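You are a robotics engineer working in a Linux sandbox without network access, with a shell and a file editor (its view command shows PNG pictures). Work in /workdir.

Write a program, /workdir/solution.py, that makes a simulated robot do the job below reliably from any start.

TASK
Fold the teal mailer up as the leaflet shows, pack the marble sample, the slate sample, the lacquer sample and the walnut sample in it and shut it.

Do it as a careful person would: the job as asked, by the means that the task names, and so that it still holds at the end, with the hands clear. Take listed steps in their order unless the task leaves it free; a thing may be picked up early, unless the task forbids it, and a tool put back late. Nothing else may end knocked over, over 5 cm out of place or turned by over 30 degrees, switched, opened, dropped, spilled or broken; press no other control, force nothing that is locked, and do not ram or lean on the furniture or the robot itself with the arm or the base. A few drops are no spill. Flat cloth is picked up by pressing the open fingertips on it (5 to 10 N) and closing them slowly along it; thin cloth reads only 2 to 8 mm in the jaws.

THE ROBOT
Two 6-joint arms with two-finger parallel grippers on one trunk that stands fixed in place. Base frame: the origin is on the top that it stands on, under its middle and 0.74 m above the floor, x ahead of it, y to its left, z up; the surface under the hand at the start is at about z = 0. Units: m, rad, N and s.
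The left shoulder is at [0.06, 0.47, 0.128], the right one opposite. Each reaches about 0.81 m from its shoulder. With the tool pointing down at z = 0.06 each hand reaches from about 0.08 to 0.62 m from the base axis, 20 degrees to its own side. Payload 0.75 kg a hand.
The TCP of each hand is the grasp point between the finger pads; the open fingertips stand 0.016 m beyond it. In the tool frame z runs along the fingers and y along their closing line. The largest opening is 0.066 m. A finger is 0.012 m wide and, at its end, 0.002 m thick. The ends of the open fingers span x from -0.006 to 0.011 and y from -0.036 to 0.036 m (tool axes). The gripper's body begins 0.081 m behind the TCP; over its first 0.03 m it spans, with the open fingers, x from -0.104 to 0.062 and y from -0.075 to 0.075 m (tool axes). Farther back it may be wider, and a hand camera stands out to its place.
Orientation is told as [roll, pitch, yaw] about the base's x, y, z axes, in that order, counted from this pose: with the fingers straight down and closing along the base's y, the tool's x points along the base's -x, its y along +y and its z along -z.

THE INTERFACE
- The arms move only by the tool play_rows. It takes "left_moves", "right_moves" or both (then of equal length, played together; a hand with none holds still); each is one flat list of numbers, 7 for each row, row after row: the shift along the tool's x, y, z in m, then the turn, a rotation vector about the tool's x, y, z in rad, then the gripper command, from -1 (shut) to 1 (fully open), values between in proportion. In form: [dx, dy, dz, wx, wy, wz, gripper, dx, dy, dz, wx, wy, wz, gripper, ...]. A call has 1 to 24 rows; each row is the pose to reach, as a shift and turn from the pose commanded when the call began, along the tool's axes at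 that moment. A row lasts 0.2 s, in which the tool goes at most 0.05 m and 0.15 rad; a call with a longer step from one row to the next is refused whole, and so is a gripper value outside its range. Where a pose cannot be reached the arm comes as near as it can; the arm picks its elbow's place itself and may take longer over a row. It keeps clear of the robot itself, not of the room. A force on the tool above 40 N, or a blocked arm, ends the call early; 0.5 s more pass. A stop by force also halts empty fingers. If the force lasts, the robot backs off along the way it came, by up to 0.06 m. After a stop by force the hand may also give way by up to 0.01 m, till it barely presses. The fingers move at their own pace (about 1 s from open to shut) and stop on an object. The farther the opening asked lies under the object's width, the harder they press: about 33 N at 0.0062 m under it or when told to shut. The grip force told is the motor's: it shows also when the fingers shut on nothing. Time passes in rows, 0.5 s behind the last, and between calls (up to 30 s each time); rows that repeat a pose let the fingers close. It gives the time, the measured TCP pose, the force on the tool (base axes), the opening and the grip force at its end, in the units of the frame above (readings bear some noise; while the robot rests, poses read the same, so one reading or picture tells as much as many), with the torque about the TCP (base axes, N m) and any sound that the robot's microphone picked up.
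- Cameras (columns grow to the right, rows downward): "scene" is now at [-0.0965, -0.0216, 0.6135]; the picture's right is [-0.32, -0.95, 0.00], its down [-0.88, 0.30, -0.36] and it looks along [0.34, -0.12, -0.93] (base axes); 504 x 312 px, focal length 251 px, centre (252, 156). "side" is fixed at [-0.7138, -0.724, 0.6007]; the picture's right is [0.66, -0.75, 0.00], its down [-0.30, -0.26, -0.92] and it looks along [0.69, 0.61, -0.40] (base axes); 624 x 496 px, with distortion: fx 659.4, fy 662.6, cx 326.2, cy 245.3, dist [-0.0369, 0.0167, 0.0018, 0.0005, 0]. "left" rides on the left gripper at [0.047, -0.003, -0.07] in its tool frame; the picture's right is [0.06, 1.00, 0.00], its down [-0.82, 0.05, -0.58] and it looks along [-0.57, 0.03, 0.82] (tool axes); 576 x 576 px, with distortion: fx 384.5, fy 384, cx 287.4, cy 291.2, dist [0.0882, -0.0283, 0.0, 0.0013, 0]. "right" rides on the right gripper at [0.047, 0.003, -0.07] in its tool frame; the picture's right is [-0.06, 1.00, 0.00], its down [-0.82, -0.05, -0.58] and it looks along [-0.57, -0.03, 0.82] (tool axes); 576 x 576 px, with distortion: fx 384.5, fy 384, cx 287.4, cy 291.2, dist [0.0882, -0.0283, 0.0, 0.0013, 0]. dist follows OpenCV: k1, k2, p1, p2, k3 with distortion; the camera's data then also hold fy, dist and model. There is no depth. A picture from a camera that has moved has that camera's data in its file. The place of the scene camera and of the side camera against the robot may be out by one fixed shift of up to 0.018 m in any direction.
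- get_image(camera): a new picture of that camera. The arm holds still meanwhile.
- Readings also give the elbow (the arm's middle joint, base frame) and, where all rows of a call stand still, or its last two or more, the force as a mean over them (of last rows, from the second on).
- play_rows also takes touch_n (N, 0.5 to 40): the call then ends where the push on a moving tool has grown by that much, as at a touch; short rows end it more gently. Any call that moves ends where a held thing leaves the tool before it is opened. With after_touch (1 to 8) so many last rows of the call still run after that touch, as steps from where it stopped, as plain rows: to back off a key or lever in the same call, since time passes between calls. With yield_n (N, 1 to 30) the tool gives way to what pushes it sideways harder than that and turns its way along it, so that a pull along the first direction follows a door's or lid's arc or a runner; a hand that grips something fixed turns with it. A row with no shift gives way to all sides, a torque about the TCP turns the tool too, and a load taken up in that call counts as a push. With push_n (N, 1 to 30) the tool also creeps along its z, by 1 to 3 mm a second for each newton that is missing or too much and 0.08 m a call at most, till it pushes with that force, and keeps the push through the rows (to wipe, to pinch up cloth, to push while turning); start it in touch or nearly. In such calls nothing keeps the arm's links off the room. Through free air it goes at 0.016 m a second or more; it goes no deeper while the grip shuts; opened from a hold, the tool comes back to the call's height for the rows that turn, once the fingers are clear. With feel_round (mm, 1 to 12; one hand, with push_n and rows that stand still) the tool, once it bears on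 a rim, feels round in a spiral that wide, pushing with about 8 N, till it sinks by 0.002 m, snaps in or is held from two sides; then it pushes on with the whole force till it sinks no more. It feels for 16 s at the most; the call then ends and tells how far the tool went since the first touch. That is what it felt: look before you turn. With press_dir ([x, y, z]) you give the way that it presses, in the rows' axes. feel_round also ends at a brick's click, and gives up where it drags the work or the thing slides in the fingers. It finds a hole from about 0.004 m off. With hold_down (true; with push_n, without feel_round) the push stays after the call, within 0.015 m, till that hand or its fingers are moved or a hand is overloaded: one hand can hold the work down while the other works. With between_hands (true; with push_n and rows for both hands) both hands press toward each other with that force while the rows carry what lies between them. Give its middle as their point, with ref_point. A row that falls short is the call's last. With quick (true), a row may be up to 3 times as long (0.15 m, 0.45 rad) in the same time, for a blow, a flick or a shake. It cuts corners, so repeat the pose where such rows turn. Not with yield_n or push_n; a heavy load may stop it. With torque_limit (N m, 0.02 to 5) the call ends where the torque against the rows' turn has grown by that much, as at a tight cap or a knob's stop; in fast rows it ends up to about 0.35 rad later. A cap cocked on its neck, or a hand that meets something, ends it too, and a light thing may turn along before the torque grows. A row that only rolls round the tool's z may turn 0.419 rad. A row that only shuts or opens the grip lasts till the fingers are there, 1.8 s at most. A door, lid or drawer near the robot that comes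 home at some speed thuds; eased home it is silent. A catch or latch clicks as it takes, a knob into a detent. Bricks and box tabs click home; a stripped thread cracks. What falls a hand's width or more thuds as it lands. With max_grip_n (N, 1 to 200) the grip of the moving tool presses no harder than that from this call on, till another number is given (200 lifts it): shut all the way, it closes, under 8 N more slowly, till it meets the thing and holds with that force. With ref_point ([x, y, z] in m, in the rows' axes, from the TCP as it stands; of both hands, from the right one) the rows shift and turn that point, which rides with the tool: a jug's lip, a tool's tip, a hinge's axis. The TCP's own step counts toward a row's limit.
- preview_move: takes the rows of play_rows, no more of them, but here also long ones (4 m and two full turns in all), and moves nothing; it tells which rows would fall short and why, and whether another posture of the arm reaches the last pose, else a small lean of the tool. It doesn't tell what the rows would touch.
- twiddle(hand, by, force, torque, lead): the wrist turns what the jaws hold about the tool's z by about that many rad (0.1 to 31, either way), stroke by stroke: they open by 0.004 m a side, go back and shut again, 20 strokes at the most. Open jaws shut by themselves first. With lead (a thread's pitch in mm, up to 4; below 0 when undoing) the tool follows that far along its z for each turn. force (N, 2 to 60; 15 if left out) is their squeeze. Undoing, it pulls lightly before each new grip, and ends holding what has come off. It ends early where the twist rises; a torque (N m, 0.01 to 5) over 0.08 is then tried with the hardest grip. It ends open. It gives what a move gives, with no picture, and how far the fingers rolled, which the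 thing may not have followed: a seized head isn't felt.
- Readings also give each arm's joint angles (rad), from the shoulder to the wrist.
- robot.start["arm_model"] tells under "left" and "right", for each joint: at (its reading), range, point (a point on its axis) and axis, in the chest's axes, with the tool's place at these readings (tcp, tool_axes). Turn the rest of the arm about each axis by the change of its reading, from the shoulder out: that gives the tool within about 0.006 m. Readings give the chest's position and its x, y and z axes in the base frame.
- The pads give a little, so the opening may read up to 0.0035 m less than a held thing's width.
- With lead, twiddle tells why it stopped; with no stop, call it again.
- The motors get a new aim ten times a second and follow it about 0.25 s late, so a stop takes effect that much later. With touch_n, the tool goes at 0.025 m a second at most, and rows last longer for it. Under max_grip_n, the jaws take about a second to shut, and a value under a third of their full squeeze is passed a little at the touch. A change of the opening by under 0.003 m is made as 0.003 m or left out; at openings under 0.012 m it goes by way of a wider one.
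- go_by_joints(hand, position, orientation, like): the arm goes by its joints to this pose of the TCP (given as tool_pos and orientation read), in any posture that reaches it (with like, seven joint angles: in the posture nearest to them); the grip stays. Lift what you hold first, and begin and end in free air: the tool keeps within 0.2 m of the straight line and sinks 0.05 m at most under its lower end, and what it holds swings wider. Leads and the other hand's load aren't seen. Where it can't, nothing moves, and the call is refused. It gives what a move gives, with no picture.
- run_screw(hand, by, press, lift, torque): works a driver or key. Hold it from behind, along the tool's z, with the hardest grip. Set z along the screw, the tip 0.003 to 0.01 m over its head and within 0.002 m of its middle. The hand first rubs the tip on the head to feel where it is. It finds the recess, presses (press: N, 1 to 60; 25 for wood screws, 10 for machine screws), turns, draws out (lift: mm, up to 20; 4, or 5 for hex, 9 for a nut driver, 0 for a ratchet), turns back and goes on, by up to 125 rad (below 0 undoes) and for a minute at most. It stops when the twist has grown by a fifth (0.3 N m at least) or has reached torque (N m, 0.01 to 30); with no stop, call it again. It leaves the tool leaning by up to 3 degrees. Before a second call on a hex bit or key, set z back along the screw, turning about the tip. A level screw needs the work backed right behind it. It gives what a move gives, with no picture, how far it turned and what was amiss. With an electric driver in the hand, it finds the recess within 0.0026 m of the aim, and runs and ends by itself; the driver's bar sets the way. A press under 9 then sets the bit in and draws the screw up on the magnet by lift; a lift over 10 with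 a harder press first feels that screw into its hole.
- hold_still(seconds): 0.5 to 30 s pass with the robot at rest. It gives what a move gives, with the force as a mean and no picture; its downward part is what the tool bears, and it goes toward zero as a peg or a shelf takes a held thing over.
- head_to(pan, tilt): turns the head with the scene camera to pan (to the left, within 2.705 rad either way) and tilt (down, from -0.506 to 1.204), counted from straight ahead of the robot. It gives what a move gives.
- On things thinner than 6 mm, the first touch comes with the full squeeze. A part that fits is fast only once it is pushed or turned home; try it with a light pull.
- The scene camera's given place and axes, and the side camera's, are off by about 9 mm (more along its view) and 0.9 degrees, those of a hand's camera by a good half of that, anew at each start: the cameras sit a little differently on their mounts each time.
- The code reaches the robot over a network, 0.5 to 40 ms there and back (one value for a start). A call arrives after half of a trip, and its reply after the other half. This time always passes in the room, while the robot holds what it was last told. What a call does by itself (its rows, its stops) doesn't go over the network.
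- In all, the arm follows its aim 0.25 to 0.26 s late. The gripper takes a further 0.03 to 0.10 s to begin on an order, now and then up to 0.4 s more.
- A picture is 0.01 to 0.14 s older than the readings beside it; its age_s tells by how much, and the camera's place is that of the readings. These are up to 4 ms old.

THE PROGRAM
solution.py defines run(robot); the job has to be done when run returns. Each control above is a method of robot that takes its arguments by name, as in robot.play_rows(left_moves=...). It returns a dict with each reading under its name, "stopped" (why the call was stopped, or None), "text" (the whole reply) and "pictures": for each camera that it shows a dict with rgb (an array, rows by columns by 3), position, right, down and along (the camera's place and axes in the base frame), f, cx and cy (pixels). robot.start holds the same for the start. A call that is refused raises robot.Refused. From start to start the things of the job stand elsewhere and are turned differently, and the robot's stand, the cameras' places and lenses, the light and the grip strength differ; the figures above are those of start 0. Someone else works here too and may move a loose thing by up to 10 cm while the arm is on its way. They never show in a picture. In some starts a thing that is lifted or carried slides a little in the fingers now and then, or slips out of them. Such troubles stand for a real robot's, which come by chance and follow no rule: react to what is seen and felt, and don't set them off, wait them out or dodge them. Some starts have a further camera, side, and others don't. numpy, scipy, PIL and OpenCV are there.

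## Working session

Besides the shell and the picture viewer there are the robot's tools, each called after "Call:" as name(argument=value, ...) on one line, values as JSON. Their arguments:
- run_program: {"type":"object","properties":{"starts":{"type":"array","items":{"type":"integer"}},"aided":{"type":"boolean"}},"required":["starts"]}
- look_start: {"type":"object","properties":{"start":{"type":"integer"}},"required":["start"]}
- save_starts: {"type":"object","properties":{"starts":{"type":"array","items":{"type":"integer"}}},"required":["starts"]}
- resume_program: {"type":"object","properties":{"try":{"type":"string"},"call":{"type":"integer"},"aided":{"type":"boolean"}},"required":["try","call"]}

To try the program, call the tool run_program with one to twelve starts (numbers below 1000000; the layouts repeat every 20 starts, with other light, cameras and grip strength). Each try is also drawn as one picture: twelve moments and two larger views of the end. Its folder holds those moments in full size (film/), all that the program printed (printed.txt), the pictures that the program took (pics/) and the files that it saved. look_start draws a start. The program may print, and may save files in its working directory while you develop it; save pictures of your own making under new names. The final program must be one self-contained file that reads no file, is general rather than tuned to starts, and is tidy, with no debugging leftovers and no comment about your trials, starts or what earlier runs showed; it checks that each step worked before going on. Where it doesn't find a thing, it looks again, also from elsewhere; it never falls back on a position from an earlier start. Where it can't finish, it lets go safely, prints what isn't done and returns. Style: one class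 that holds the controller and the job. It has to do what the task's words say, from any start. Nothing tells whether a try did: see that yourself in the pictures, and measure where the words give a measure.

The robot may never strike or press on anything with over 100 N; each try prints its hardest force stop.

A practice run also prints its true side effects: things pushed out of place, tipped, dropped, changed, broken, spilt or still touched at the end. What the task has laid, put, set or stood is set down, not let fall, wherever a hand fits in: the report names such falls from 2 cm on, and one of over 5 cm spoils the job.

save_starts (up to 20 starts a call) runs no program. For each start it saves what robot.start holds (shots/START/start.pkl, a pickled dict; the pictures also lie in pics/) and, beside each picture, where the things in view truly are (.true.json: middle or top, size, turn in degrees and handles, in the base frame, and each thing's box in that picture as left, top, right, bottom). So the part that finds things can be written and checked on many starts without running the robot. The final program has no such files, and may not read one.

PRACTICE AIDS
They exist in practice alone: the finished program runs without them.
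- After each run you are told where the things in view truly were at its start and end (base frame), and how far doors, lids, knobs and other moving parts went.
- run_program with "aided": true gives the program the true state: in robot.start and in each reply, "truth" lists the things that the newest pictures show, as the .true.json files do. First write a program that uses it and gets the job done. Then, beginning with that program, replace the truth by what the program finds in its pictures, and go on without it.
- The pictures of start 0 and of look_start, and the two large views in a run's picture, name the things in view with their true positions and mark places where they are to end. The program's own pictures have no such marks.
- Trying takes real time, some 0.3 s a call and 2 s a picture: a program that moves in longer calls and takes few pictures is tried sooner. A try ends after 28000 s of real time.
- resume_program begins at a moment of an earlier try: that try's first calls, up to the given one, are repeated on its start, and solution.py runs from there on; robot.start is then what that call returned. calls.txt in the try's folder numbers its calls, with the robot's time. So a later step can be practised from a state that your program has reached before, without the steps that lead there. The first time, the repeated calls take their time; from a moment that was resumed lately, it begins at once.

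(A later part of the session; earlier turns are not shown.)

```bash
cd /workdir/src; cat c_eyes.py
```

```text
    # ------------------------------------------------------------------ seeing

    def picture(self, camera):
        return self.robot.get_image(camera=camera)['pictures'][camera]

    def snap(self, camera):
        """Take a picture, undistort it and find its teal edges."""
        shot = self.picture(camera)
        f, centre = shot['f'], array([shot['cx'], shot['cy']])
        lens = array([[f, 0, centre[0]], [0, shot.get('fy', f), centre[1]], [0, 0, 1]])
        ideal = array([[f, 0, centre[0]], [0, f, centre[1]], [0, 0, 1]])
        rgb = cv2.undistort(np.float32(shot['rgb']), lens, array(shot.get('dist', [0.] * 5)), None, ideal)
        axes = Rotation.from_matrix(np.c_[shot['right'], shot['down'], shot['along']]).as_matrix()
        view = SimpleNamespace(camera=camera, f=f, centre=centre, mount=pose(axes, shot['position']), q=None,
                               rgb=cv2.GaussianBlur(rgb, (0, 0), .5 if camera == 'scene' else 1.))
        if camera in HANDS:
            view.q, view.mount = self.motors(camera), inverse(self.reading(camera)) @ view.mount
        view.clear = self.clear_of_robot(view)
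        pixels, outward = teal_edges(view.rgb)
        keep = sample(view.clear, pixels) > .5
        view.edges = cKDTree(np.r_[np.c_[pixels, 25 * outward][keep], [[1e4, 0, 25, 0]]])
        view.teal = np.where(tealness(view.rgb) > .3, 1, -1. * (view.rgb.max(2) > 100)).astype(np.float32)
        return view

    def camera_pose(self, view, state):
        error = state[MOUNT[view.camera]]
        mount = view.mount @ pose(spin(error[3:]), error[:3])
        return mount if view.q is None else self.forward(view.camera, view.q + state[OFFSET[view.camera]]) @ mount

    def clear_of_robot(self, view):
        """Mask of the pixels that neither a hand nor a forearm covers."""
        clear, camera = np.float32(view.rgb.max(2) > 0), self.camera_pose(view, self.state)
        clear = cv2.erode(clear, np.ones((7, 7)), borderValue=0)
        for h in HANDS:
            if h == view.camera:
                for side in (1, -1):
                    corners = [(x, side * (self.width(h) * 500 + y), z) for x, y, z in
                               ((-4, -1, 18), (12, -1, 18), (-26, 26, -46), (30, 26, -46), (30, 0, -46))]
                    pixels = project(view, camera, at(self.where(h), mm(*corners)))[0].clip(-3000, 3000)
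                    cv2.fillConvexPoly(clear, cv2.convexHull(np.int32(np.r_[pixels, pixels + (side * 200, 600)])), 0)
                continue
            centres, radii = self.body(h, self.motors(h) + self.offset(h), self.width(h))
            for pixel, depth, radius in zip(*project(view, camera, centres), radii):
                if depth > radius:
                    cv2.circle(clear, np.int32(pixel).tolist(), int(.85 * view.f * radius / depth), 0, -1)
        return clear

    @staticmethod
    def shape(state):
        """The mailer's pose and hinge angles in a state."""
        x, y, yaw = state[PLACE]
        return place(x, y, deg(yaw)), dict(zip(HINGES, deg(state[FOLDS])))

    @staticmethod
    def rim_in(view, camera, frames, chosen):
        """Where rim points show: their place, the way across the edge, and the width of cut card seen there."""
        panel = frames[RIM.panel[chosen]]
        point = (panel[:, :3, :3] @ RIM.point[chosen, :, None])[..., 0] + panel[:, :3, 3]
        outward = (panel[:, :3, :3] @ RIM.outward[chosen, :, None])[..., 0]
        ray = unit(point - camera[:3, 3])
        face = -panel[:, :3, 2] * np.sign(dot(ray, panel[:, :3, 2]))[:, None]
        across = unit(np.cross(ray, np.cross(face, outward)) + 1e-9)
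        point = point + CARD / 2 * np.where(RIM.cut[chosen, None], face, across)
        pixels, depth = project(view, camera, point)
        return point, across, pixels, depth, -dot(ray, outward) * RIM.cut[chosen] * CARD * view.f / depth

    def visible(self, view, camera, frames):
        """The rim points at which this view should show a teal edge."""
        point, across, pixels, depth, cut_width = self.rim_in(view, camera, frames, slice(None))
        shown = np.nonzero((sample(view.clear, pixels) > .5) & (depth > .03))[0]
        point, depth, own, eye = point[shown], depth[shown], RIM.panel[shown], camera[:3, 3]
        hidden = first_hit(frames, eye, point, own) < 1 - .002 / depth
        behind = first_hit(frames, eye, point + across[shown] * (.003 + 2 * depth / view.f)[:, None], own)
        return shown[~hidden & ((behind == np.inf) | (cut_width[shown] > .7) & (behind > 1 + .004 / depth))]

    def compare(self, view, state, frames, chosen):
        """Distances of rim points from the nearest like edges, and how the state would change them, in metres."""
        camera = self.camera_pose(view, state)
        point, across, pixels, depth, _ = self.rim_in(view, camera, frames, chosen)
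        step = project(view, camera, point + 1e-4 * across)[0] - pixels
        sideways = np.cross(across, point - camera[:3, 3])
        along = unit(project(view, camera, point + 1e-4 * unit(sideways))[0] - pixels)
        normal = unit(step - along * dot(step, along)[:, None])
        scale = 1e-4 / dot(step, normal)
        nearest = view.edges.data[view.edges.query(np.c_[pixels, 25 * normal])[1]]
        error = dot(nearest[:, :2] - pixels, normal) * scale
        apart = np.maximum(abs(error), (norm(nearest[:, :2] - pixels, axis=1) - 2) * scale)
        apart[dot(nearest[:, 2:], normal) < 21] = 1
        effect, change = np.c_[across, np.cross(point, across)], np.zeros((len(point), len(state)))
        change[:, PLACE] = np.c_[across[:, :2], effect @ twists(frames[:1, :3, 3], [Z])[0]]
        hinges = array([(at(frame, panel.hinge), frame[:3, :3] @ panel.axis)
                        for frame, panel in zip(frames, PANELS.values())])[1:]
        change[:, FOLDS] = effect @ twists(hinges[:, 0], hinges[:, 1]).T * RIM.moved_by[chosen]
        axes = camera[:3, :3].T
        change[:, MOUNT[view.camera]] = -np.c_[across @ axes.T, effect @ twists(camera[:3, 3], axes).T]
        if view.q is not None:
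            change[:, OFFSET[view.camera]] = -effect @ twists(*self.chain(view.camera, view.q)[1:]).T
        return SimpleNamespace(error=error, apart=apart, change=change, noise=np.hypot(.0005, .45 * scale),
                               known=abs(sample(view.teal, pixels + 4 * normal)))

    def fit(self, views, state, reach):
        """Fit the model to the views from a first guess, matching edges ever more strictly."""
        certainty = np.linalg.inv(self.doubt)
        for round_, share in enumerate(reach * array([1, .8, .55, .35, .2, .1, .05, .02, 0, 0])):
            frames = array(list(unfold(*self.shape(state)).values()))
            if round_ % 4 == 0:
                chosen = [self.visible(view, self.camera_pose(view, state), frames) for view in views]
            information, pull, score, agreement = certainty.copy(), certainty @ (self.state - state), 0, {}
            for view, points in zip(views, chosen):
                seen, trust = self.compare(view, state, frames, points), .12 if view.q is None else .3
                variance = seen.noise ** 2 + share ** 2 * dot(seen.change @ self.doubt, seen.change)
                weight = trust / variance * np.exp(-seen.apart ** 2 / (8 * variance))
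                # Each picture may also be a little off as a whole.
                wobble = seen.change[:, MOUNT[view.camera]] * ([.0005] * 3 + [.002] * 3)
                spare = np.linalg.solve(np.eye(6) + wobble.T * weight @ wobble, wobble.T * weight)
                weighed = seen.change.T * weight - seen.change.T * weight @ wobble @ spare
                information += weighed @ seen.change
                pull += weighed @ seen.error
                matched = np.exp(-(seen.apart / (2 * seen.noise)) ** 2)
                score += trust * (matched - .3 * np.maximum(seen.known, matched)).sum() * 2
                agreement[view.camera] = (matched.sum() + 1) / (np.maximum(seen.known, matched).sum() + 2)
            state = state + np.linalg.solve(information, pull)
        score -= (state - self.state) @ certainty @ (state - self.state) / 2
        return SimpleNamespace(state=state, information=information, score=score, agreement=agreement)

    def search(self, view, spread):
        """Find the mailer, in its present shape, as the pose that best covers the teal in the scene picture."""
        camera, frames = self.camera_pose(view, self.state), array(list(unfold(self.box, self.angle).values()))
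        point, across = self.rim_in(view, camera, frames, slice(None))[:2]
        outline = first_hit(frames, camera[:3, 3], point + .008 * across, RIM.panel) == np.inf
        inside = at(inverse(self.box), point - .008 * across)[::4]
        outside = at(inverse(self.box), point + .008 * across)[outline][::2]
        teal, best = cv2.GaussianBlur(view.teal, (0, 0), 2), self.state[None, PLACE]

        def cover(poses, points):
            flat = (points[:, 0] + 1j * points[:, 1]) * np.exp(1j * poses[:, 2:]) + poses[:, :1] + 1j * poses[:, 1:2]
            placed = np.dstack([flat.real, flat.imag, np.broadcast_to(points[:, 2], flat.shape)])
            return sample(teal, project(view, camera, placed)[0]).mean(1)

        for share in (1, .3, .15, .07, .03):
            poses = np.r_[best, np.resize(best, (3000, 3)) + self.chance.uniform(-1, 1, (3000, 3)) * spread * share]
            best = poses[np.argsort(.6 * cover(poses, outside) - cover(poses, inside))[:20]]
        return best[0]

    def suppose(self, index, value, spread):
        self.state[index] = value
        self.doubt[index, :] = self.doubt[:, index] = 0
        self.doubt[index, index] = spread ** 2

    def expect(self, name, angle, spread):
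        """Tell the tracker roughly where a flap that has been worked on now stands."""
        self.suppose(FOLDS.start + HINGES.index(name), rad(angle), rad(spread))
        self.angle[name] = angle

    def lock(self, name, angle):
        """Tell the tracker that a flap can move no more."""
        self.expect(name, angle, 1)
        self.locked.add(name)

    def expect_box(self, box, spread):
        for index, value in enumerate(gap(np.eye(4), box)[[0, 1, 5]]):
            self.suppose(PLACE.start + index, value, spread * (1, 1, 7)[index])
        self.box = box

    def look(self, *hands, drift=.003):
        """Update the mailer's pose and shape, and the arms' calibration, from the scene and these hands' cameras."""
        self.absorb([self.snap(camera) for camera in ('scene', *hands)], drift)

    def absorb(self, views, drift):
        growth = np.zeros(len(self.state))
        growth[PLACE] = (drift * array([1, 1, 7])) ** 2
        growth[FOLDS] = [(drift * (12 if abs(self.angle[name]) > 4 else 3)) ** 2 * (name not in self.locked)
                         for name in HINGES]
        for view in views:
            if view.q is not None:
                arm = self.arm[view.camera]
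                growth[OFFSET[view.camera]] = (abs(view.q - arm.seen_at) + .05) * mm(1, 1, 1.5, 3, 3, 3) ** 2
                arm.seen_at = view.q
        self.doubt += np.diag(growth)
        fits = [self.fit(views, self.state, 1)]
        loose = np.diag(self.doubt)[FOLDS].max() > rad(6) ** 2
        if loose or min(fits[0].agreement.values()) < .55:
            guesses = self.chance.multivariate_normal(self.state, self.doubt, 10)
            fits += [self.fit(views, guess, .6) for guess in guesses]
        best = max(fits, key=lambda one: one.score)
        if best.agreement.get('scene', 1) < .45:
            kept = self.state.copy(), self.doubt.copy()
            x, y, yaw = self.search(views[0], (.15, .15, .8))
            self.expect_box(place(x, y, deg(yaw)), .008)
            moved = self.fit(views, self.state, 1)
            best = moved if moved.score > best.score + 3 else best
            self.state, self.doubt = kept
        self.fitted(views, best)  # dev
        self.state, self.doubt, self.agreement = best.state, np.linalg.inv(best.information), best.agreement
        self.doubt = (self.doubt + self.doubt.T) / 2
        self.box, self.angle = self.shape(self.state)
        for h in HANDS:
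            self.arm[h].goal = self.forward(h, self.arm[h].q + self.offset(h))
```

```bash
cd /workdir/src; sed -n 1,260p d_job.py
```

```text
    # ------------------------------------------------------------------ common moves

    @staticmethod
    def require(condition, trouble):
        if not condition:
            raise RuntimeError(trouble)

    def panel(self, name, angle=None):
        """A panel's transform in the mailer frame, as it stands or at another angle."""
        return unfold(np.eye(4), self.angle if angle is None else {**self.angle, name: angle})[name]

    def approach(self, h, target, opening, above=FREE, behind=0.):
        """Travel to a stand-off from a pose in the mailer frame, and look from there until the mailer stays put."""
        def standoff():
            return self.box @ shift(above) @ target() @ shift(-behind * Z)

        self.holds[h] = None
        for _ in range(3):
            self.travel(h, standoff(), opening)
            self.look(h)
            if norm(gap(self.arm[h].goal, standoff())[:3]) < .02:
                return self.box @ target()
        raise RuntimeError('the mailer does not stay where it is seen')

    def park(self, h):
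        self.holds[h] = None
        self.travel(h, attitude(array([.3, .44 * SIDE[h], .2]), 0, 0, -90), self.arm[h].opening)

    def press_on(self, h, spot, way, force, opening=0., above=.04 * Z):
        """Hold the mailer down with the fingertips."""
        goal = self.approach(h, lambda: touching(mm(*spot), Z, *way, opening), opening, above)
        self.bear(h, goal, force)
        self.holds[h] = 'pressing'

    def lift_off(self, h):
        self.move_by(h, .045 * Z)
        self.holds[h] = None

    def slide(self, target, forces, rounds=4):
        """Drag the mailer with the hands that press on it; one hand can only shift it, two can also turn it."""
        before = {h: -self.arm[h].load[2] for h in forces}
        for _ in range(rounds):
            if len(forces) == 1:
                target = pose(self.box[:3, :3], target[:3, 3])
            way = gap(self.box, target)
            if norm(way[:2]) < .008 and abs(way[5]) < .05:
                break
            end, paths = blend(self.box, target, 1.2), {}
            count = 2 + int(max(norm(way[:3]) / .012, abs(way[5]) / .05))
            for h, force in forces.items():
                start = shift(gap(self.arm[h].goal, self.where(h))[:3] * (1, 1, 0)) @ self.arm[h].goal
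                spot = at(inverse(self.box) @ start, TIP)
                pulls = [at(blend(self.box, end, (k + 1) / count), spot) - at(self.box, spot) for k in range(count)]
                load = force * (.6 * pulls[-1] / max(norm(pulls[-1]), .01) - Z)
                paths[h] = [(shift(pull) @ start, None, load) for pull in pulls]
                paths[h].append((paths[h][-1][0], None, -force * Z))
            self.play(**paths)
            self.expect_box(target, .004 + .15 * norm(way[:2]) + .03 * abs(way[5]))
            self.look()
        for h in forces:
            self.lean_on(h, before[h])

    def grip_front_wall(self, h):
        """Take the upright front wall from above: a hold that also carries and turns the mailer."""
        if self.holds[h] == 'front wall':
            return
        v, tilt = (50, 12) if h == 'left' else (-42, 28)
        goal = self.approach(h, lambda: attitude(mm(-61.3, v, 33), tilt, -90 * SIDE[h], 90 * SIDE[h]), .05, .06 * Z)
        self.reach(h, goal)
        self.jaws(h, 0)
        self.expect('front wall', 90, 3)
        self.look()
        self.holds[h] = 'front wall'

    def carry(self, h, target, force):
        """Move the mailer by its front wall, then press it down."""
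        way = gap(self.box, target)
        if norm(way[:2]) > .006 or abs(way[5]) > .04:
            self.reach(h, target @ inverse(self.box) @ self.where(h), load=-Z, step=.015)
            self.expect_box(target, .005)
            self.look()
        self.lean_on(h, force)

    def pry(self, h, name, edge, way, push, top, deepest):
        """Lift a flat flap by the friction of one fingertip on its cut edge, so that it stays a little raised."""
        panel, edge = PANELS[name], mm(*edge, 0)
        inward = panel.inward
        radius = (panel.hinge - edge) @ inward

        def finger_at(point):
            return attitude(point, *way, -(JAW / 2 + .001) * np.cos(rad(way[2])))

        start = self.approach(h, lambda: finger_at(edge - .012 * inward), JAW, .035 * Z)
        edge[2], axes = self.bear(h, start, 5), self.box[:3, :3]
        for depth in mm(*range(-7, deepest + 1, 2)):
            down = 0 if self.felt(h) > 22 else 3
            self.go(h, self.box @ finger_at(edge + depth * inward), load=axes @ (push * inward - down * Z), step=.005)
            self.dwelt(h, 'slid')  # dev
            if self.felt(h) > 27 and depth > -.004:
                break
        edge, rows = edge + depth * inward, []
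        for angle in rad(np.arange(0, top + 1, 2)):
            out, up = Z * np.sin(angle) - inward * np.cos(angle), Z * np.cos(angle) + inward * np.sin(angle)
            load = axes @ (push * (.2 * min(1, 3 * angle) * up - out))
            rows.append((self.box @ finger_at(edge + (inward + out) * radius), None, load))
        self.play(**{h: rows})
        self.move_by(h, -.025 * inward)
        self.expect(name, .33 * top, 10)
        self.look(h)

    def pushing(self, name, angle, rest, behind=0.):
        """Row for shut fingertips that hold a flap at an angle from its outer face, against its spring."""
        panel, frame = PANELS[name], self.panel(name, angle)
        u, v, *way = ramp(angle, PUSHES[name])
        point = at(frame, mm(u, v, -behind))
        point[2] = max(point[2], .006)
        bend = np.clip(angle - rest, 0, max(0, .42 * angle + 5))
        force = CREASE * panel.length * rad(bend) / abs((panel.hinge - mm(u, v, 0)) @ panel.inward)
        return self.box @ touching(point, -frame[:3, 2], *way), None, self.box[:3, :3] @ frame[:3, 2] * force

    def overbend(self, h, name, start, top, back):
        """Push a flap far past its place and dwell there, so that the crease sets; then ease it back."""
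        rest, set_ = self.angle[name], .63 * top - 4.5
        count = 2 + int((top - start) / 6)
        self.play(**{h: [self.pushing(name, angle, rest) for angle in np.linspace(start, top, count)]})
        for _ in range(2):
            self.insist(h)
            self.wait(4.5)
        self.dwelt(h, name)  # dev
        self.play(**{h: [self.pushing(name, angle, set_) for angle in np.linspace(top, set_ + back, 8)]})
        self.expect(name, set_, 8)

    def sweep(self, h, name, top):
        """Fold in an ear or a wing that stands upright."""
        def behind_flap():
            return inverse(self.box) @ self.pushing(name, self.angle[name], 90, 12 if 'ear' in name else 16)[0]

        goal = self.approach(h, behind_flap, 0, behind=.06)
        self.reach(h, goal @ shift(-.03 * Z))
        self.go(h, goal, step=.012)
        self.play(**{h: [self.pushing(name, self.angle[name], 90, 6)]})
        self.overbend(h, name, self.angle[name], top, 24)
        self.draw_back(h, .075, step=.008)
        if self.holds[OTHER[h]] == 'front wall':
            self.expect('back wall', self.angle['back wall'], 5)
        self.look(h)

    # ------------------------------------------------------------------ finding the mailer

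    def find_mailer(self):
        for pan in (.1, .5, -.3, .1):
            self.note(self.robot.head_to(pan=pan, tilt=1.2))
            view = self.snap('scene')
            self.expect_box(place(.15, .1, 0), .1)
            x, y, yaw = self.search(view, (.25, .35, np.pi))
            self.expect_box(place(x, y, deg(yaw)), .02)
            self.absorb([view], .001)
            if self.agreement['scene'] > .6:
                return
        raise RuntimeError('the mailer is not to be seen')

    def viewpoint(self, target, distance, way):
        """Tool pose from which the hand's camera looks at a point."""
        return attitude(target, *way) @ shift(TIP - mm(47, 0, -70) - distance * array([-.57, 0, .82]))

    def calibrate(self, h, count=7):
        """Look at the blank from unlike postures, which shows the joints' offsets and how the camera sits."""
        room, found = self.clearance(h, .04), []
        for _ in range(400):
            u, v, distance, *way = self.chance.uniform((-.06, -.1, .22, 0, -75, -180), (.2, .16, .3, 60, 75, 180))
            way[1] -= 90 * SIDE[h]
            goal = self.viewpoint(at(self.box, (u, v * SIDE[h], 0)), distance, way)
            q, miss = self.posture(h, goal)
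            camera_low = at(goal, mm(47, 0, -70))[2] < .16
            if miss < .001 and room(q, JAW) > .035 and abs(q[3]) < 1.5 and abs(q[5]) < 2.6 and not camera_low:
                found.append((goal, q * (3, 2, 2, 1, 1.5, .7)))
            if len(found) == 30:
                break
        self.require(len(found) >= count, 'no room to look at the mailer')
        chosen = [max(found, key=lambda one: one[0][2, 3])]
        while len(chosen) < count:
            chosen.append(max(found, key=lambda one: min(norm(one[1] - other[1]) for other in chosen)))
        for goal, _ in chosen:
            self.travel(h, goal, JAW)
            self.go(h, goal)
            self.look(h, drift=.0002)
        self.park(h)

    # ------------------------------------------------------------------ back and front wall

    def press_floor(self):
        self.press_on('left', (-15, -10, 3), (42, -10 - deg(self.state[PLACE][2]), -90), 10, .06)

    def lay_straight(self):
        """Bring the blank to where the right hand gets at its back ear; the left hand stays on it."""
        target = place(.08, .2, 0)
        self.press_floor()
        for _ in range(3):
            askew = deg(self.state[PLACE][2])
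            if abs(askew) < 5:
                break
            self.press_on('right', (185, -100, 3), (42, 68 - askew, -90), 8)
            self.slide(target, {'left': 6, 'right': 9}, 1)
            self.lift_off('right')
        self.slide(target, {'left': 8})
        self.lean_on('left', 13)

    @staticmethod
    def ear_grip(wall, ear, slant_, finger=0.):
        """The right hand's hold on the right back ear, in the mailer frame."""
        frame = unfold(np.eye(4), {'back wall': wall, 'right back ear': ear})['right back ear']
        along = array([-np.sin(rad(slant_)), np.cos(rad(slant_)), 0])
        return frame @ tool(mm(104, -113, 1.5), along, Z, TIP + Y * finger)

    def take_back_ear(self):
        for depth in (-1, 1, 3):
            if self.angle['right back ear'] < 12:
                self.pry('right', 'right back ear', (92, -151), (49, 112, 0), 5, 52, depth)
        self.require(self.angle['right back ear'] >= 12, 'the back ear does not lift')
        lower = JAW / 2 + .002
        self.reach('right', self.box @ attitude(mm(104, -170, 4), 47, 112, 0, .001 - lower), opening=JAW)
        self.go('right', self.box @ attitude(mm(104, -122, 4), 47, 112, 0, .001 - lower), step=.008)
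        self.go('right', self.box @ self.ear_grip(0, 52, 15, -lower), step=.008)
        shares = (.85, .7, .55, .4, .25, .1, 0, 0, 0)
        self.play(right=[(self.box @ self.ear_grip(0, 52, 15, -share * lower), share * JAW, None) for share in shares])

    def swing_back_wall(self, first, last, rest, way, end=None):
        """Turn the back wall by its ear; with an end pose, both hands also drag the mailer there."""
        start, target = self.box, self.box if end is None else end
        holder, drag = inverse(start) @ self.arm['left'].goal, gap(start, target)[:3]
        paths, count = {h: [] for h in HANDS}, 3 + int(max(abs(last - first) / 5, norm(drag) / .01))
        for share in np.linspace(0, 1, count):
            angle, box = first + (last - first) * share, blend(start, target, share)
            axes, pull = (box @ self.panel('back wall', angle))[:3, :3], drag / max(norm(drag), .02) * (share < 1)
            bend = np.clip(angle - rest, 0, .43 * angle + 6) * np.interp(angle, (125, 150), (1, 1.3))
            push = CREASE * PANELS['back wall'].length * rad(bend) / .052 * (axes @ (-.5, 0, 1))
            paths['left'].append((box @ holder, None, 7 * (.6 * pull - Z)))
            paths['right'].append((box @ self.ear_grip(angle, *ramp(angle, way)), None, push + 2 * pull))
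        self.play(**({'right': paths['right']} if end is None else paths))
        self.expect('back wall', last, 7)
        self.expect('right back ear', ramp(last, way)[0], 7)

    def raise_back_wall(self):
        rest = self.angle['back wall']
        if rest > 78:
            return
        if rest < 25:
            self.lay_straight()
            self.take_back_ear()
        else:
            def ear():
                return self.ear_grip(self.angle['back wall'], self.angle['right back ear'], ramp(rest, EAR_RISING)[1])

            self.press_floor()
            self.reach('right', self.approach('right', ear, .04, behind=.05))
            self.jaws('right', 0)
        self.swing_back_wall(rest, 90, rest, EAR_RISING)
        self.look()
        self.require(self.angle['back wall'] > 65, 'the back wall does not come up with its ear')
```

```bash
cd /workdir/src; sed -n 261,483p d_job.py
```

```text
        self.swing_back_wall(90, 52, 50, EAR_FOLDING)
        target = place(.205, .205, 0)
        self.swing_back_wall(52, 52, 50, EAR_FOLDING, target)
        self.expect_box(target, .008)
        self.look()
        self.lift_off('left')
        self.press_on('left', (-108, -50, 3), (44, 0, 180), 12)
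        self.swing_back_wall(52, 156, 50, EAR_FOLDING)
        self.wait(9)
        self.dwelt('right', 'back wall')  # dev
        self.swing_back_wall(156, 92, 95, [(90, -15, 40), (157, -41, 42)])
        self.expect('left back ear', -16, 8)
        self.look()
        # The ear has been bent backwards; bend it forwards again.
        self.play(right=[(self.box @ self.ear_grip(90, ear, 38), None, FREE) for ear in range(-10, 60, 8)])
        self.wait(4)
        self.play(right=[(self.box @ self.ear_grip(90, ear, 38), None, FREE) for ear in (46, 38, 30)])
        self.let_go('right', .03, .05)
        self.move_by('right', -.05 * Y, opening=0)
        self.expect('back wall', 86, 5)
        self.expect('right back ear', 19, 8)
        self.look('right')
        self.require(self.angle['back wall'] > 72, 'the back wall does not stay up')

    def raise_front_wall(self):
        name, target = 'front wall', place(.25, .21, 0)
        if self.angle[name] > 76:
            return
        if self.angle[name] < 45 and norm(gap(self.box, target)[:2]) > .02:
            if self.holds['left'] != 'pressing':
                self.press_floor()
            self.slide(target, {'left': 8})
        self.press_on('right', (5, -112, 3), (42, 85, 0), 22, above=mm(0, -40, 40))
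        if self.holds['left'] == 'pressing':
            self.lift_off('left')
        for depth in (1, 3, 5):
            if self.angle[name] < 7:
                self.pry('left', name, (-123, -72), (54, -6, 180), 9, 50, depth)
        self.require(self.angle[name] >= 7, 'the front wall does not lift')
        start = max(5, self.angle[name] - 20)
        before = shift(self.box[:3, :3] @ mm(-22, 0, 0)) @ self.pushing(name, start, 90)[0]
        if norm(gap(self.arm['left'].goal, before)[:3]) > .12:
            self.travel('left', shift(.03 * Z) @ before)
        self.reach('left', before, opening=0)
        self.overbend('left', name, start, 145, -8)
        self.move_by('left', mm(-30, 0, 50))
        for side in HANDS:
            self.expect(f'{side} front ear', -15, 8)
        self.look('left')
        self.require(self.angle['front wall'] > 72, 'the front wall does not stay up')

    # ------------------------------------------------------------------ ears and side walls

    def hold_for(self, h, target):
        """Let the other hand hold the mailer, at a place where this hand can work on its own side."""
        other = OTHER[h]
        if self.holds[other] == 'pressing':
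            self.lift_off(other)
        if self.holds[h] == 'front wall':
            self.let_go(h, .04, .07)
            self.park(h)
        self.grip_front_wall(other)
        if self.holds[h] == 'pressing':
            self.move_by(h, mm(0, 30 * SIDE[h], 40))
            self.holds[h] = None
        self.carry(other, target, 15 if other == 'left' else 18)

    def fold_ears(self, h):
        self.hold_for(h, place(.255, .208, 0) if h == 'right' else place(.25, .085, -1))
        for name, top in ((f'{h} back ear', 150), (f'{h} front ear', 143)):
            for attempt in range(2):
                if self.angle[name] < 80:
                    self.sweep(h, name, top + 6 * attempt)
            self.require(self.angle[name] > 70, f'the {name} does not stay in')

    def straighten_back_wall(self, h):
        """Push the back wall upright by a lid wing, so that its ear lies flat under the side wall."""
        name, sign = f'{h} lid wing', SIDE[h]

        def behind(wall):
            frame = unfold(np.eye(4), {**self.angle, 'back wall': wall})[name]
            return touching(at(frame, mm(185, sign * 120, -3)), -frame[:3, 2], 62, -sign * 78, 180)

        self.go(h, self.approach(h, lambda: behind(self.angle['back wall'] - 7), 0, mm(0, sign * 55, 0)), learn=False)
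        self.go(h, self.box @ behind(94), step=.015, repeat=3)
        self.go(h, self.box @ behind(78), step=.008)
        self.move_by(h, mm(0, sign * 40, 0))
        self.expect('back wall', 86, 4)
        self.look(h)

    def rolling(self, h, outer, top, inner, reach, tilt, forward, opening, inward, down):
        """Row for a finger that pushes on a side wall, given the angles of its three folds."""
        sign, total = SIDE[h], outer + top + inner

        def way(angle):
            return array([0, sign * np.cos(rad(angle)), np.sin(rad(angle))])

        hinge, normal = mm(-10 - (tilt - 2) / 5.3, sign * 98.3, 1.5), way(total + 90)
        point = hinge + (63 * way(outer) + 6.8 * way(outer + top) + reach * way(total) - 1.5 * normal) / 1000
        point -= normal * (58 - reach) / 1000 * np.tan(rad(max(0, 110 - tilt - total)))
        along = slant(tilt, -90 * sign) * np.cos(rad(forward)) + X * np.sin(rad(forward))
        closing, opening = slant(tilt + 90, -90 * sign), opening / 1000
        if outer == 90 and tilt < 54:
            opening = min(opening, ((hinge - point)[1] * sign + .002) / abs(closing[1]))
        goal = self.box @ tool(point, along, -sign * closing, TIP - sign * Y * opening / 2)
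        return goal, opening, self.box[:3, :3] @ (0, -sign * inward, -down)

    def roll(self, h, table, heed=0.):
        """Lead the finger through a table; till the wall is upright, make good a share of the height that it lacks."""
        lift = 0.
        for a, b in zip(table, table[1:]):
            rows = [self.rolling(h, *knot) for knot in np.linspace(a, b, 7)[1:]]
            self.play(**{h: [(shift(lift * Z) @ goal, opening, load) for goal, opening, load in rows]})
            self.dwelt(h, str(b[:3]) + ' lift %.1f' % (lift * 1000))  # dev
            if b[0] < 90:
                lift += heed * (rows[-1][0][2, 3] - .0007 - self.where(h)[2, 3])

    def expect_side(self, h, angles, spread):
        for name, angle in zip(('outer wall', 'wall top', 'inner wall'), angles):
            self.expect(f'{h} {name}', angle, spread)

    def start_side(self, h):
        """Get under the flat side wall and crease it upward, so that it stays half raised."""
        sign, inner = SIDE[h], f'{h} inner wall'
        if self.angle[inner] < 12:
            self.hold_for(h, place(.255, .212, 0) if h == 'right' else place(.25, .09, -10))
            for depth in (-1, 1, 3):
                if self.angle[inner] < 12:
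                    self.pry(h, inner, (-22, sign * 228), (49, -90 * sign, 90 + 90 * sign), 5, 64, depth)
            self.require(self.angle[inner] >= 12, f'the {inner} does not lift')
            self.move_by(h, mm(-20, sign * 10, 0))
        self.hold_for(h, ROLLING_PLACE[h])
        if self.angle['back wall'] < 81:
            self.straighten_back_wall(h)
        under = self.approach(h, lambda: attitude(mm(-20, sign * 212, 8), 40, -90 * sign, 90 + 90 * sign), 0,
                              mm(0, sign * 25, 35))
        self.reach(h, shift(self.box[:3, :3] @ mm(0, sign * 25, 0)) @ under)
        self.go(h, under, step=.008, learn=False)
        self.roll(h, SIDE_RISING)
        self.wait(3)
        self.go(h, self.rolling(h, 15, 0, 26, 42, 45, 0, 0, 0, 0)[0], load=FREE, step=.02)
        self.expect_side(h, (36, 0, 26), 8)
        self.look(h)
        self.require(self.angle[f'{h} outer wall'] > 20, f'the {h} wall does not come up')

    def roll_side(self, h):
        """Push the side wall upright and its top over the ears."""
        sign, outer, before = SIDE[h], f'{h} outer wall', self.box

        def shoving(angle):
            point = at(self.panel(outer, angle), mm(-20, sign * 147, -2))
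            return attitude(point, 55, -90 * sign, 90 + 90 * sign, sign * .017)

        if self.angle[f'{h} wall top'] + self.angle[f'{h} inner wall'] > 75:
            # The wall has been rolled before and curls away from the upper finger, so the lower one raises it.
            first = self.angle[outer] - 10
            self.reach(h, self.approach(h, lambda: shoving(first), .034, behind=.05))
            self.play(**{h: [(self.box @ shoving(angle), None, FREE) for angle in np.linspace(first, 90, 12)]})
            self.roll(h, SIDE_CORNER[4:])
        else:
            first, opening, _ = self.rolling(h, *SIDE_CORNER[0])
            outside = shift(self.box[:3, :3] @ mm(0, sign * 10, 0)) @ first
            if norm(gap(self.arm[h].goal, outside)[3:]) > .3:
                self.travel(h, outside, opening)
            self.go(h, outside, opening)
            self.reach(h, first)
            self.roll(h, SIDE_CORNER, .7)
        self.wait(8)
        self.expect_side(h, (90, 90, 36), 5)
        self.look()
        self.require(norm(gap(before, self.box)[:2]) < .012, f'the {h} wall shoves the mailer instead of bending')

    def pinch_side(self, h):
        """Pinch the inner wall against the outer one, rocking so that its tabs clear the floor and drop into it."""
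        upright = self.rolling(h, *SIDE_UPRIGHT)[0]

        def rocked(angle, rise):
            return shift(Z * rise / 1000) @ turn(self.box[:3, 0], -SIDE[h] * rad(angle), at(upright, TIP)) @ upright

        for _ in range(4):
            self.reach(h, self.arm[h].goal, learn=False)
            self.dwelt(h, 'trimmed')  # dev
            self.play(**{h: [(rocked(angle, angle / 5), 0, Z * angle / 5)
                             for angle in (0, 0, 2, 5, 8, 11, 14, 16, 16)]})
            self.dwelt(h, 'pinched')  # dev
            self.play(**{h: [(rocked(angle, 0), 0, FREE) for angle in (11, 6, 2, 2)]})
            self.dwelt(h, 'level')  # dev
            if self.clicks < 2 and self.width(h) < .0094:
                # A light grip that slides down drags the inner wall with it.
                self.play(**{h: [(rocked(0, -down), .0065, -Z * down) for down in (0, 0, 2, 4, 6, 8, 10, 10)]})
                self.dwelt(h, 'dragged')  # dev
            if self.clicks >= 2:
                break
            self.go(h, self.arm[h].goal, self.width(h) + .006, FREE, repeat=1, learn=False)
            self.go(h, upright, learn=False)
        self.go(h, upright, .04, FREE, repeat=2, learn=False)
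        self.draw_back(h, .06)

    def fold_side(self, h):
        outer = f'{h} outer wall'
        if self.angle[outer] < 20:
            self.start_side(h)
        if self.clicks < 2:
            self.hold_for(h, ROLLING_PLACE[h])
            if self.angle[outer] < 80:
                self.roll_side(h)
                self.roll(h, SIDE_PINCH)
            else:
                astride = inverse(self.box) @ self.rolling(h, *SIDE_UPRIGHT)[0]
                self.reach(h, self.approach(h, lambda: astride, .04, behind=.06))
            self.pinch_side(h)
        if self.clicks < 2:
            self.expect_side(h, (72, 70, 80), 18)
            self.look(h)
            self.require(self.angle[outer] > 80, f'the {h} wall springs open again')
            self.expect_side(h, (90, 78, 101), 2)
            self.press_on(h, (-20, SIDE[h] * 95, 65), (18, -90 * SIDE[h], 90 * SIDE[h]), 18)
            self.lift_off(h)
        self.require(self.clicks >= 2, f'the tabs of the {h} wall have not clicked')
        for name, angle in SIDE_LATCHED.items():
            self.lock(f'{h} {name}', angle)
        self.look(h)
        self.clicks = 0
```

```bash
cd /workdir/src; cat e_a_samples.py e_lid.py e_run.py
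```

```text
    # ------------------------------------------------------------------ samples

    def stands_out(self, view, poses, margin):
        """For a block at each pose (x, y, yaw): how plain it is, how sharp its outline is, and its relative tone."""
        camera = self.camera_pose(view, self.state)
        middle, way = poses[:, :1] + 1j * poses[:, 1:2], np.exp(1j * poses[:, 2:])

        def tones(spots, height):
            flat = middle + spots * way
            points = np.dstack([flat.real, flat.imag, .005 + height + 0 * flat.real])
            return sample(view.tones, project(view, camera, points)[0])

        far = (((complex(*camera[:2, 3]) - middle) / way - BLOCK_RIM) / BLOCK_SIDES).real < 0
        inside = np.hstack([tones(.55 * BLOCK_RIM, BLOCK[2]), tones(BLOCK_RIM - margin * BLOCK_SIDES, BLOCK[2] * far)])
        outside = tones(BLOCK_RIM + margin * BLOCK_SIDES, BLOCK[2] * far)
        tone = np.median(inside[:, :16], axis=1, keepdims=True)
        contrast = np.median(outside, axis=1, keepdims=True) - tone
        telling = contrast / (inside.var(1, keepdims=True) + outside.var(1, keepdims=True) + .004)

        def unlike(points):
            return (dot(points - tone, telling) / (dot(contrast, telling) + .2)).clip(0, 1).mean(1)

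        plain = (contrast[:, 0, :2].max(1) / .3).clip(0, 1)
        glaring = outside[..., 0] > np.log(262)
        on_wood = (((outside[..., 1] / .15 - .7).clip(0, 1) + glaring).clip(0, 1).mean(1) / .6).clip(0, 1)
        within, beyond = (tones(BLOCK_RIM + step * margin * BLOCK_SIDES, BLOCK[2] * far) for step in (-.4, .4))
        sharp = (norm(beyond - within, axis=2) / .25).clip(0, 1).mean(1)
        return (unlike(outside) - unlike(inside)) * plain * on_wood * (tone[:, 0, 2] > -.2), sharp, -contrast[:, 0]

    def blocks(self, camera, middle, reach, least=.62):
        """The sample-sized blocks that a camera shows within some reach of a place, the plainest first."""
        view, found = self.snap(camera), []
        red, green, blue = np.moveaxis(np.log(view.rgb + 20), 2, 0)
        view.tones = np.dstack([green, 2 * (red - blue), 2 * (red - green)])
        steps = np.arange(-reach, reach + .001, .006)
        poses = np.stack(np.meshgrid(middle[0] + steps, middle[1] + steps, rad([0, 30, 60])), -1).reshape(-1, 3)
        rough = np.concatenate([self.stands_out(view, part, .009)[0] for part in np.array_split(poses, 9)])
        while len(found) < 8 and rough.max() > .3:
            best = poses[[rough.argmax()]] + np.outer(rad([0, 45, 90, 135]), Z)
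            rough[norm(poses[:, :2] - best[0, :2], axis=1) < .035] = 0
            for share in (1, .5, .3, .1):
                tried = np.resize(best, (900, 3)) + self.chance.uniform(-1, 1, (900, 3)) * (.012, .012, .4) * share
                best = tried[np.argsort(-sum(self.stands_out(view, tried, .003)[:2]))[:15]]
            (x, y, yaw), ((score,), _, (tone,)) = best[0], self.stands_out(view, best[:1], .007)
            found.append(SimpleNamespace(middle=array([x, y, 0]), yaw=deg(yaw), score=score, tone=tone))
        self.sighted(view, found)  # dev
        return sorted((block for block in found if block.score > least), key=lambda block: -block.score)

    def find_samples(self):
        """The samples that are still to be packed, by name; the hand looks too if the head does not see them all."""
        names, found = [name for name in SAMPLES if name not in self.packed], []
        for spot in (None, (.1, -.25, 0), (.3, -.15, 0), (.12, -.05, 0)):
            if spot and len(found) < len(names):
                self.travel('right', self.viewpoint(array(spot), .3, (0, 20, -90)), JAW)
            if len(found) < len(names):
                for block in self.blocks('right', spot, .15) if spot else self.blocks('scene', (.18, -.1), .33):
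                    known = [one.middle for one in found] + (self.mirages if block.score < .75 else [])
                    if all(norm(block.middle - other) > .03 for other in known):
                        found.append(block)
        misfit = [[norm(block.tone - SAMPLES[name]) ** 2 - 3 * block.score for block in found] for name in names]
        return {names[row]: found[column] for row, column in zip(*linear_sum_assignment(misfit))}

    def choose_grasp(self, block, others):
        """The quarter turn and tilt at which the right hand has most room round a sample; a new try gets another."""
        room = self.clearance('right', -1)

        def holding(quarter, tilt):
            return attitude(block.middle + .004 * Z, tilt, block.yaw + 90 * quarter, 90)

        def merit(grasp):
            (q, miss), (quarter, tilt) = self.posture('right', holding(*grasp)), grasp
            tips = at(holding(*grasp), TIP + np.outer((1, -1), Y) * JAW / 2)
            crowding = max([0] + [.036 - norm(tips - other.middle, axis=1).min() for other in others])
            habit = .012 * (quarter % 2) + abs(tilt - 5) / 5000 + .006 * self.grasps.count(grasp)
            return min(room(q, JAW), .03) - miss - 2 * crowding - habit

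        grasps = sorted(product(range(4), (0, 12, -12, 22, 32)), key=merit, reverse=True)
        self.grasps.append(next((one for one in grasps[:12] if self.may_reach('right', holding(*one))), grasps[0]))
        return self.grasps[-1]

    def pick(self, block, others):
        """Take a sample by two opposite sides; tells the hand's tilt against it."""
        quarter, tilt = self.choose_grasp(block, others)
        heading = block.yaw + 90 * quarter
        if block.score < .75:
            self.mirages.append(block.middle)

        def grasp():
            turned = (block.yaw + 90 * quarter - heading + 45) % 90 - 45
            return attitude(block.middle + (.003 + abs(tilt) / 10000) * Z, tilt, heading + turned, 90)

        self.travel('right', grasp() @ shift(-.09 * Z), JAW)
        for behind, within in ((.09, .06), (.04, .015)):
            self.reach('right', grasp() @ shift(-behind * Z))
            seen = self.blocks('right', block.middle, .033, .4)
            seen = [one for one in seen if norm(one.middle - block.middle) < within]
            self.require(seen, 'the sample is not where it was seen')
            block = max(seen, key=lambda one: one.score - 10 * norm(one.middle - block.middle))
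        self.reach('right', grasp() @ shift(-.03 * Z))
        self.go('right', grasp(), step=.008, learn=False)
        height = self.where('right')[2, 3] - grasp()[2, 3]
        self.require(height < .011, 'the fingers have come down on something')
        self.go('right', shift((max(height, 0) + .002) * Z) @ grasp(), learn=False)
        self.jaws('right', 0)
        self.dwelt('right', 'took q%d t%d h%.1f' % (quarter, tilt, height * 1000))  # dev
        self.require(.034 < self.width('right') < .053, 'the sample is not in the jaws')
        self.carrying = True
        self.draw_back('right', .09, step=.02)
        return tilt

    def put(self, tilt, back, left):
        """Set the sample down in a corner of the mailer; by the lid the hand has to lean."""
        width, lean, above = self.width('right'), 24 * back, mm(-20 * back, 0, 90)
        half = (BLOCK[0] + BLOCK[1] - width) / 2
        point = array([.055 - half if back else half - .043, .035 if left else -.036, .008 + .004 * left])
        point[2] += half * np.sin(rad(abs(lean - tilt)))
        goal = self.approach('right', lambda: turn(X, rad(9 * left), point) @ attitude(point, lean, 0, 90), 0, above)
        self.reach('right', shift(.7 * self.box[:3, :3] @ above) @ goal)
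        self.go('right', goal, step=.012, learn=False)
        self.dwelt('right', 'put')  # dev
        self.carrying = False
        self.jaws('right', width + .009)
        self.move_by('right', above, step=.02)

    def contents(self):
        """Park the right hand and tell which spots over the mailer's floor show something else than teal."""
        self.park('right')
        view = self.snap('scene')
        self.absorb([view], .003)
        pixels = project(view, self.camera_pose(view, self.state), at(self.box, FLOOR_SPOTS))[0]
        return tealness(sample(view.rgb, pixels)) < .2

    def make_room(self):
        self.hold_for('left', place(.24, .07, 0))
        self.let_go('right')
        self.park('left')
        for name in ('front wall', 'back wall'):
            self.lock(name, 90)
        self.filled = self.contents()

    def pack(self, name):
        def arrived():
            filled = self.contents()
            self.counted(filled)  # dev
            if filled.sum() > self.filled.sum() + .4 * BLOCK[0] * BLOCK[1] / .004 ** 2:
                self.filled, self.grasps = filled, []
                self.packed.append(name)
            return name in self.packed

        if self.fetching == name and arrived():
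            return
        self.fetching, lying = name, self.find_samples()
        self.require(name in lying, f'the {name} sample is not to be seen')
        tilt = self.pick(lying.pop(name), lying.values())
        corners = [(back, left) for back in (True, False) for left in (True, False)]

        def taken(corner):
            middle = mm(33 if corner[0] else -20, 35 if corner[1] else -35, 0)
            return self.filled[(abs(FLOOR_SPOTS - middle) < .02)[:, :2].all(1)].mean().round(1).clip(.2)

        self.put(tilt, *min(corners, key=taken))
        self.require(arrived(), f'the {name} sample is not in the mailer')

    # ------------------------------------------------------------------ lid

    def grip_lid(self, h):
        """Take the upright lid from above, so that it stands still while a wing is folded."""
        def top():
            u = at(self.panel('lid'), mm(238, 0, 1.5))[0]
            return attitude(array([u, 0 if h == 'left' else -.012, .185]), 10 if h == 'left' else 25, -90 * SIDE[h], 90)

        self.reach(h, self.approach(h, top, .05, behind=.09))
        self.jaws(h, 0)
        self.lean_on(h, 9)
        self.holds[h] = 'lid'
        self.look()

    def fold_wing(self, h):
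        name, other = f'{h} lid wing', OTHER[h]
        if self.angle[name] >= 74:
            return
        self.park(h)
        self.grip_lid(other)
        for top in (145, 152):
            if self.angle[name] < 74:
                self.sweep(h, name, top)
        self.let_go(other, .04, .09)
        self.holds[other] = None
        self.require(self.angle[name] > 65, f'the {name} does not stay in')

    def steady(self):
        if self.holds['right'] != 'pressing':
            self.park('left')
            self.press_on('right', (-38, -94, 65), (35, 90, 90), 10)

    def crease_tuck(self):
        """Fold the tuck flap over, only so far that it keeps the spring that holds the lid shut."""
        def grip(angle):
            along = -array([np.cos(rad(35)), np.sin(rad(35)), 0])
            return self.panel('tuck flap', angle) @ tool(mm(270, 20, 1.5), along, -Z)

        def row(angle, rest):
            force = CREASE * PANELS['tuck flap'].length * rad(np.clip(angle - rest, 0, .42 * angle + 5)) / .12
            return self.box @ grip(angle), 0, self.box[:3, 0] * force

        if self.angle['tuck flap'] > 45:
            return
        self.steady()
        self.reach('left', self.approach('left', lambda: grip(self.angle['tuck flap']), .05, behind=.06))
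        self.jaws('left', 0)
        first = self.angle['tuck flap']
        self.play(left=[row(angle, first) for angle in np.linspace(first, 95, 17)])
        self.wait(8)
        self.dwelt('left', 'tuck')  # dev
        self.play(left=[row(angle, 55) for angle in np.linspace(95, 55, 8)])
        self.let_go('left', .03, .06)
        self.expect('tuck flap', 55, 8)
        self.look('left')
        self.require(self.angle['tuck flap'] > 40, 'the tuck flap does not stay bent')

    @staticmethod
    def astride(point, tilt, finger):
        """The left hand over the lid's edge, one finger before it and one behind, in the mailer frame."""
        closing = array([np.cos(rad(tilt)), 0, np.sin(rad(tilt))])
        return tool(point, np.cross(Y, closing) * np.cos(rad(12)) - Y * np.sin(rad(12)), closing, TIP + finger * Y)

    def forking(self, lid, tuck, tilt, reach, forward, down):
        """Row for one finger on the tuck flap and one on the lid: the opening sets the angle between the two."""
        frames = unfold(np.eye(4), {'back wall': 90, 'lid': lid, 'tuck flap': tuck})
        point, normal = at(frames['tuck flap'], mm(244.1 + reach, 10, 0)), frames['lid'][:3, 2]
        opening = (at(frames['lid'], mm(200, 0, 0)) - point) @ normal / (slant(tilt + 90, 0) @ normal)
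        return self.box @ self.astride(point, tilt, -opening / 2), opening, self.box[:3, :3] @ (forward, 0, -down)

    def shut_lid(self):
        def resting():
            lid = self.angle['lid'] + self.angle['back wall'] - 90
            return lid, self.angle['tuck flap'], *ramp(lid, LID_CLOSING)[1:3], 0, 0

        if self.angle['lid'] > 84:
            return
        self.steady()
        opening = self.forking(*resting())[1] + .008
        goal = self.approach('left', lambda: inverse(self.box) @ self.forking(*resting())[0], opening, .05 * Z)
        self.reach('left', shift(.012 * Z) @ goal)
        start = np.clip(resting()[0], 0, 45)
        bent = start, *ramp(start, LID_CLOSING)
        knots = [resting(), (start, 90, *bent[2:]), bent] + [knot for knot in LID_CLOSING if knot[0] > start]
        for a, b in zip(knots, knots[1:]):
            self.play(left=[self.forking(*knot) for knot in np.linspace(a, b, 7)[1:]])
            self.dwelt('left', '%.0f %.0f' % b[:2])  # dev
            if b[0] == 46:
                self.draw_back('right', .08)
                self.holds['right'] = None
        self.press_lid()

    def press_lid(self):
        """With the tuck flap inside, take the finger off it and push the lid down with the other one."""
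        def lid(angle):
            return unfold(np.eye(4), {'back wall': 90, 'lid': angle})['lid']

        first, _, tilt = LID_CLOSING[-1][:3]
        arm, rows = self.arm['left'], []
        spot = at(inverse(self.box @ lid(first)) @ arm.goal, TIP + Y * arm.opening / 2)
        for angle in np.linspace(first, 92, 14):
            lean, opening = ramp(angle, [(first, tilt, arm.opening), (76, 0, JAW)])
            rows.append((self.box @ self.astride(at(lid(angle), spot), lean, opening / 2), opening, -5 * Z))
        self.play(left=rows)
        self.lean_on('left', 12)
        self.wait(8)
        self.dwelt('left', 'down')  # dev
        self.move_by('left', .08 * Z, step=.008)
        for name, angle, spread in (('lid', 75, 18), ('tuck flap', 85, 12)):
            self.expect(name, angle, spread)
        # Seen from low at the side, a lid that has sprung up shows against the table.
        self.travel('left', self.viewpoint(at(self.box, mm(0, 0, 65)), .3, (35, -90, -90)), JAW)
        self.look('left')
        self.require(self.angle['lid'] > 84, 'the lid does not stay shut')

    # ------------------------------------------------------------------ the job

    def withdraw(self):
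        """Set down or let go of whatever the hands have, and draw them back from it."""
        for h in HANDS:
            self.resync(h)
        if self.carrying:
            self.carrying = False
            here = self.where('right')
            self.go('right', shift((.012 - at(here, TIP)[2]) * Z) @ here, step=.01, learn=False)
        for h in sorted(HANDS, key=lambda hand: self.holds[hand] is not None):
            self.holds[h] = None
            if at(self.where(h), TIP)[2] < .19 or norm(gap(self.where(h), self.box)[:2]) < .15:
                self.let_go(h, min(JAW, self.width(h) + .02), .06)

    def regroup(self, hinges):
        """After a mishap, get clear and see afresh how the flaps that were worked on stand."""
        self.withdraw()
        for name in set(hinges) - self.locked:
            self.expect(name, (self.angle[name] + 45) / 2, 30)
        self.look(*HANDS, drift=.008)
        for h in HANDS:
            self.park(h)
            self.anchor(h)
        self.look()
        self.require(self.agreement['scene'] > .4, 'the mailer is not to be seen')

    def attempt(self, words, step, arguments=(), hinges=()):
        for count in range(4):
            try:
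                if count:
                    self.regroup(hinges)
                step(*arguments)
                return True
            except Exception as trouble:
                print(f'Trying to {words}: {trouble}.')
                self.troubled(trouble)  # dev
        return False

    def finish(self):
        self.withdraw()
        for h in HANDS:
            self.park(h)

    def steps(self):
        """What is to be done: its words, the method, its arguments, and the hinges that it moves."""
        yield 'find the mailer', self.find_mailer
        for h in HANDS:
            yield f'calibrate the {h} arm', self.calibrate, [h]
        yield 'raise the back wall', self.raise_back_wall, [], ['back wall', 'right back ear']
        yield 'raise the front wall', self.raise_front_wall, [], ['front wall']
        for h in ('right', 'left'):
            yield f'fold in the {h} ears', self.fold_ears, [h], [f'{h} back ear', f'{h} front ear']
            yield f'fold the {h} wall', self.fold_side, [h], [f'{h} outer wall', f'{h} wall top', f'{h} inner wall']
        yield 'bring the mailer to the samples', self.make_room
        for name in SAMPLES:
            yield f'pack the {name} sample', self.pack, [name]
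        for h in HANDS:
            yield f'fold in the {h} lid wing', self.fold_wing, [h], [f'{h} lid wing']
        yield 'crease the tuck flap', self.crease_tuck, [], ['tuck flap']
        yield 'shut the lid', self.shut_lid, [], ['lid', 'tuck flap']

    def do_job(self):
        waiting = list(self.steps())
        while waiting and self.attempt(*waiting[0]):
            waiting.pop(0)
        self.attempt('take the hands away', self.finish)
        undone = '; '.join(step[0] for step in waiting)
        print(f'Not done: {undone}.' if undone else 'The mailer is packed and shut.')
```

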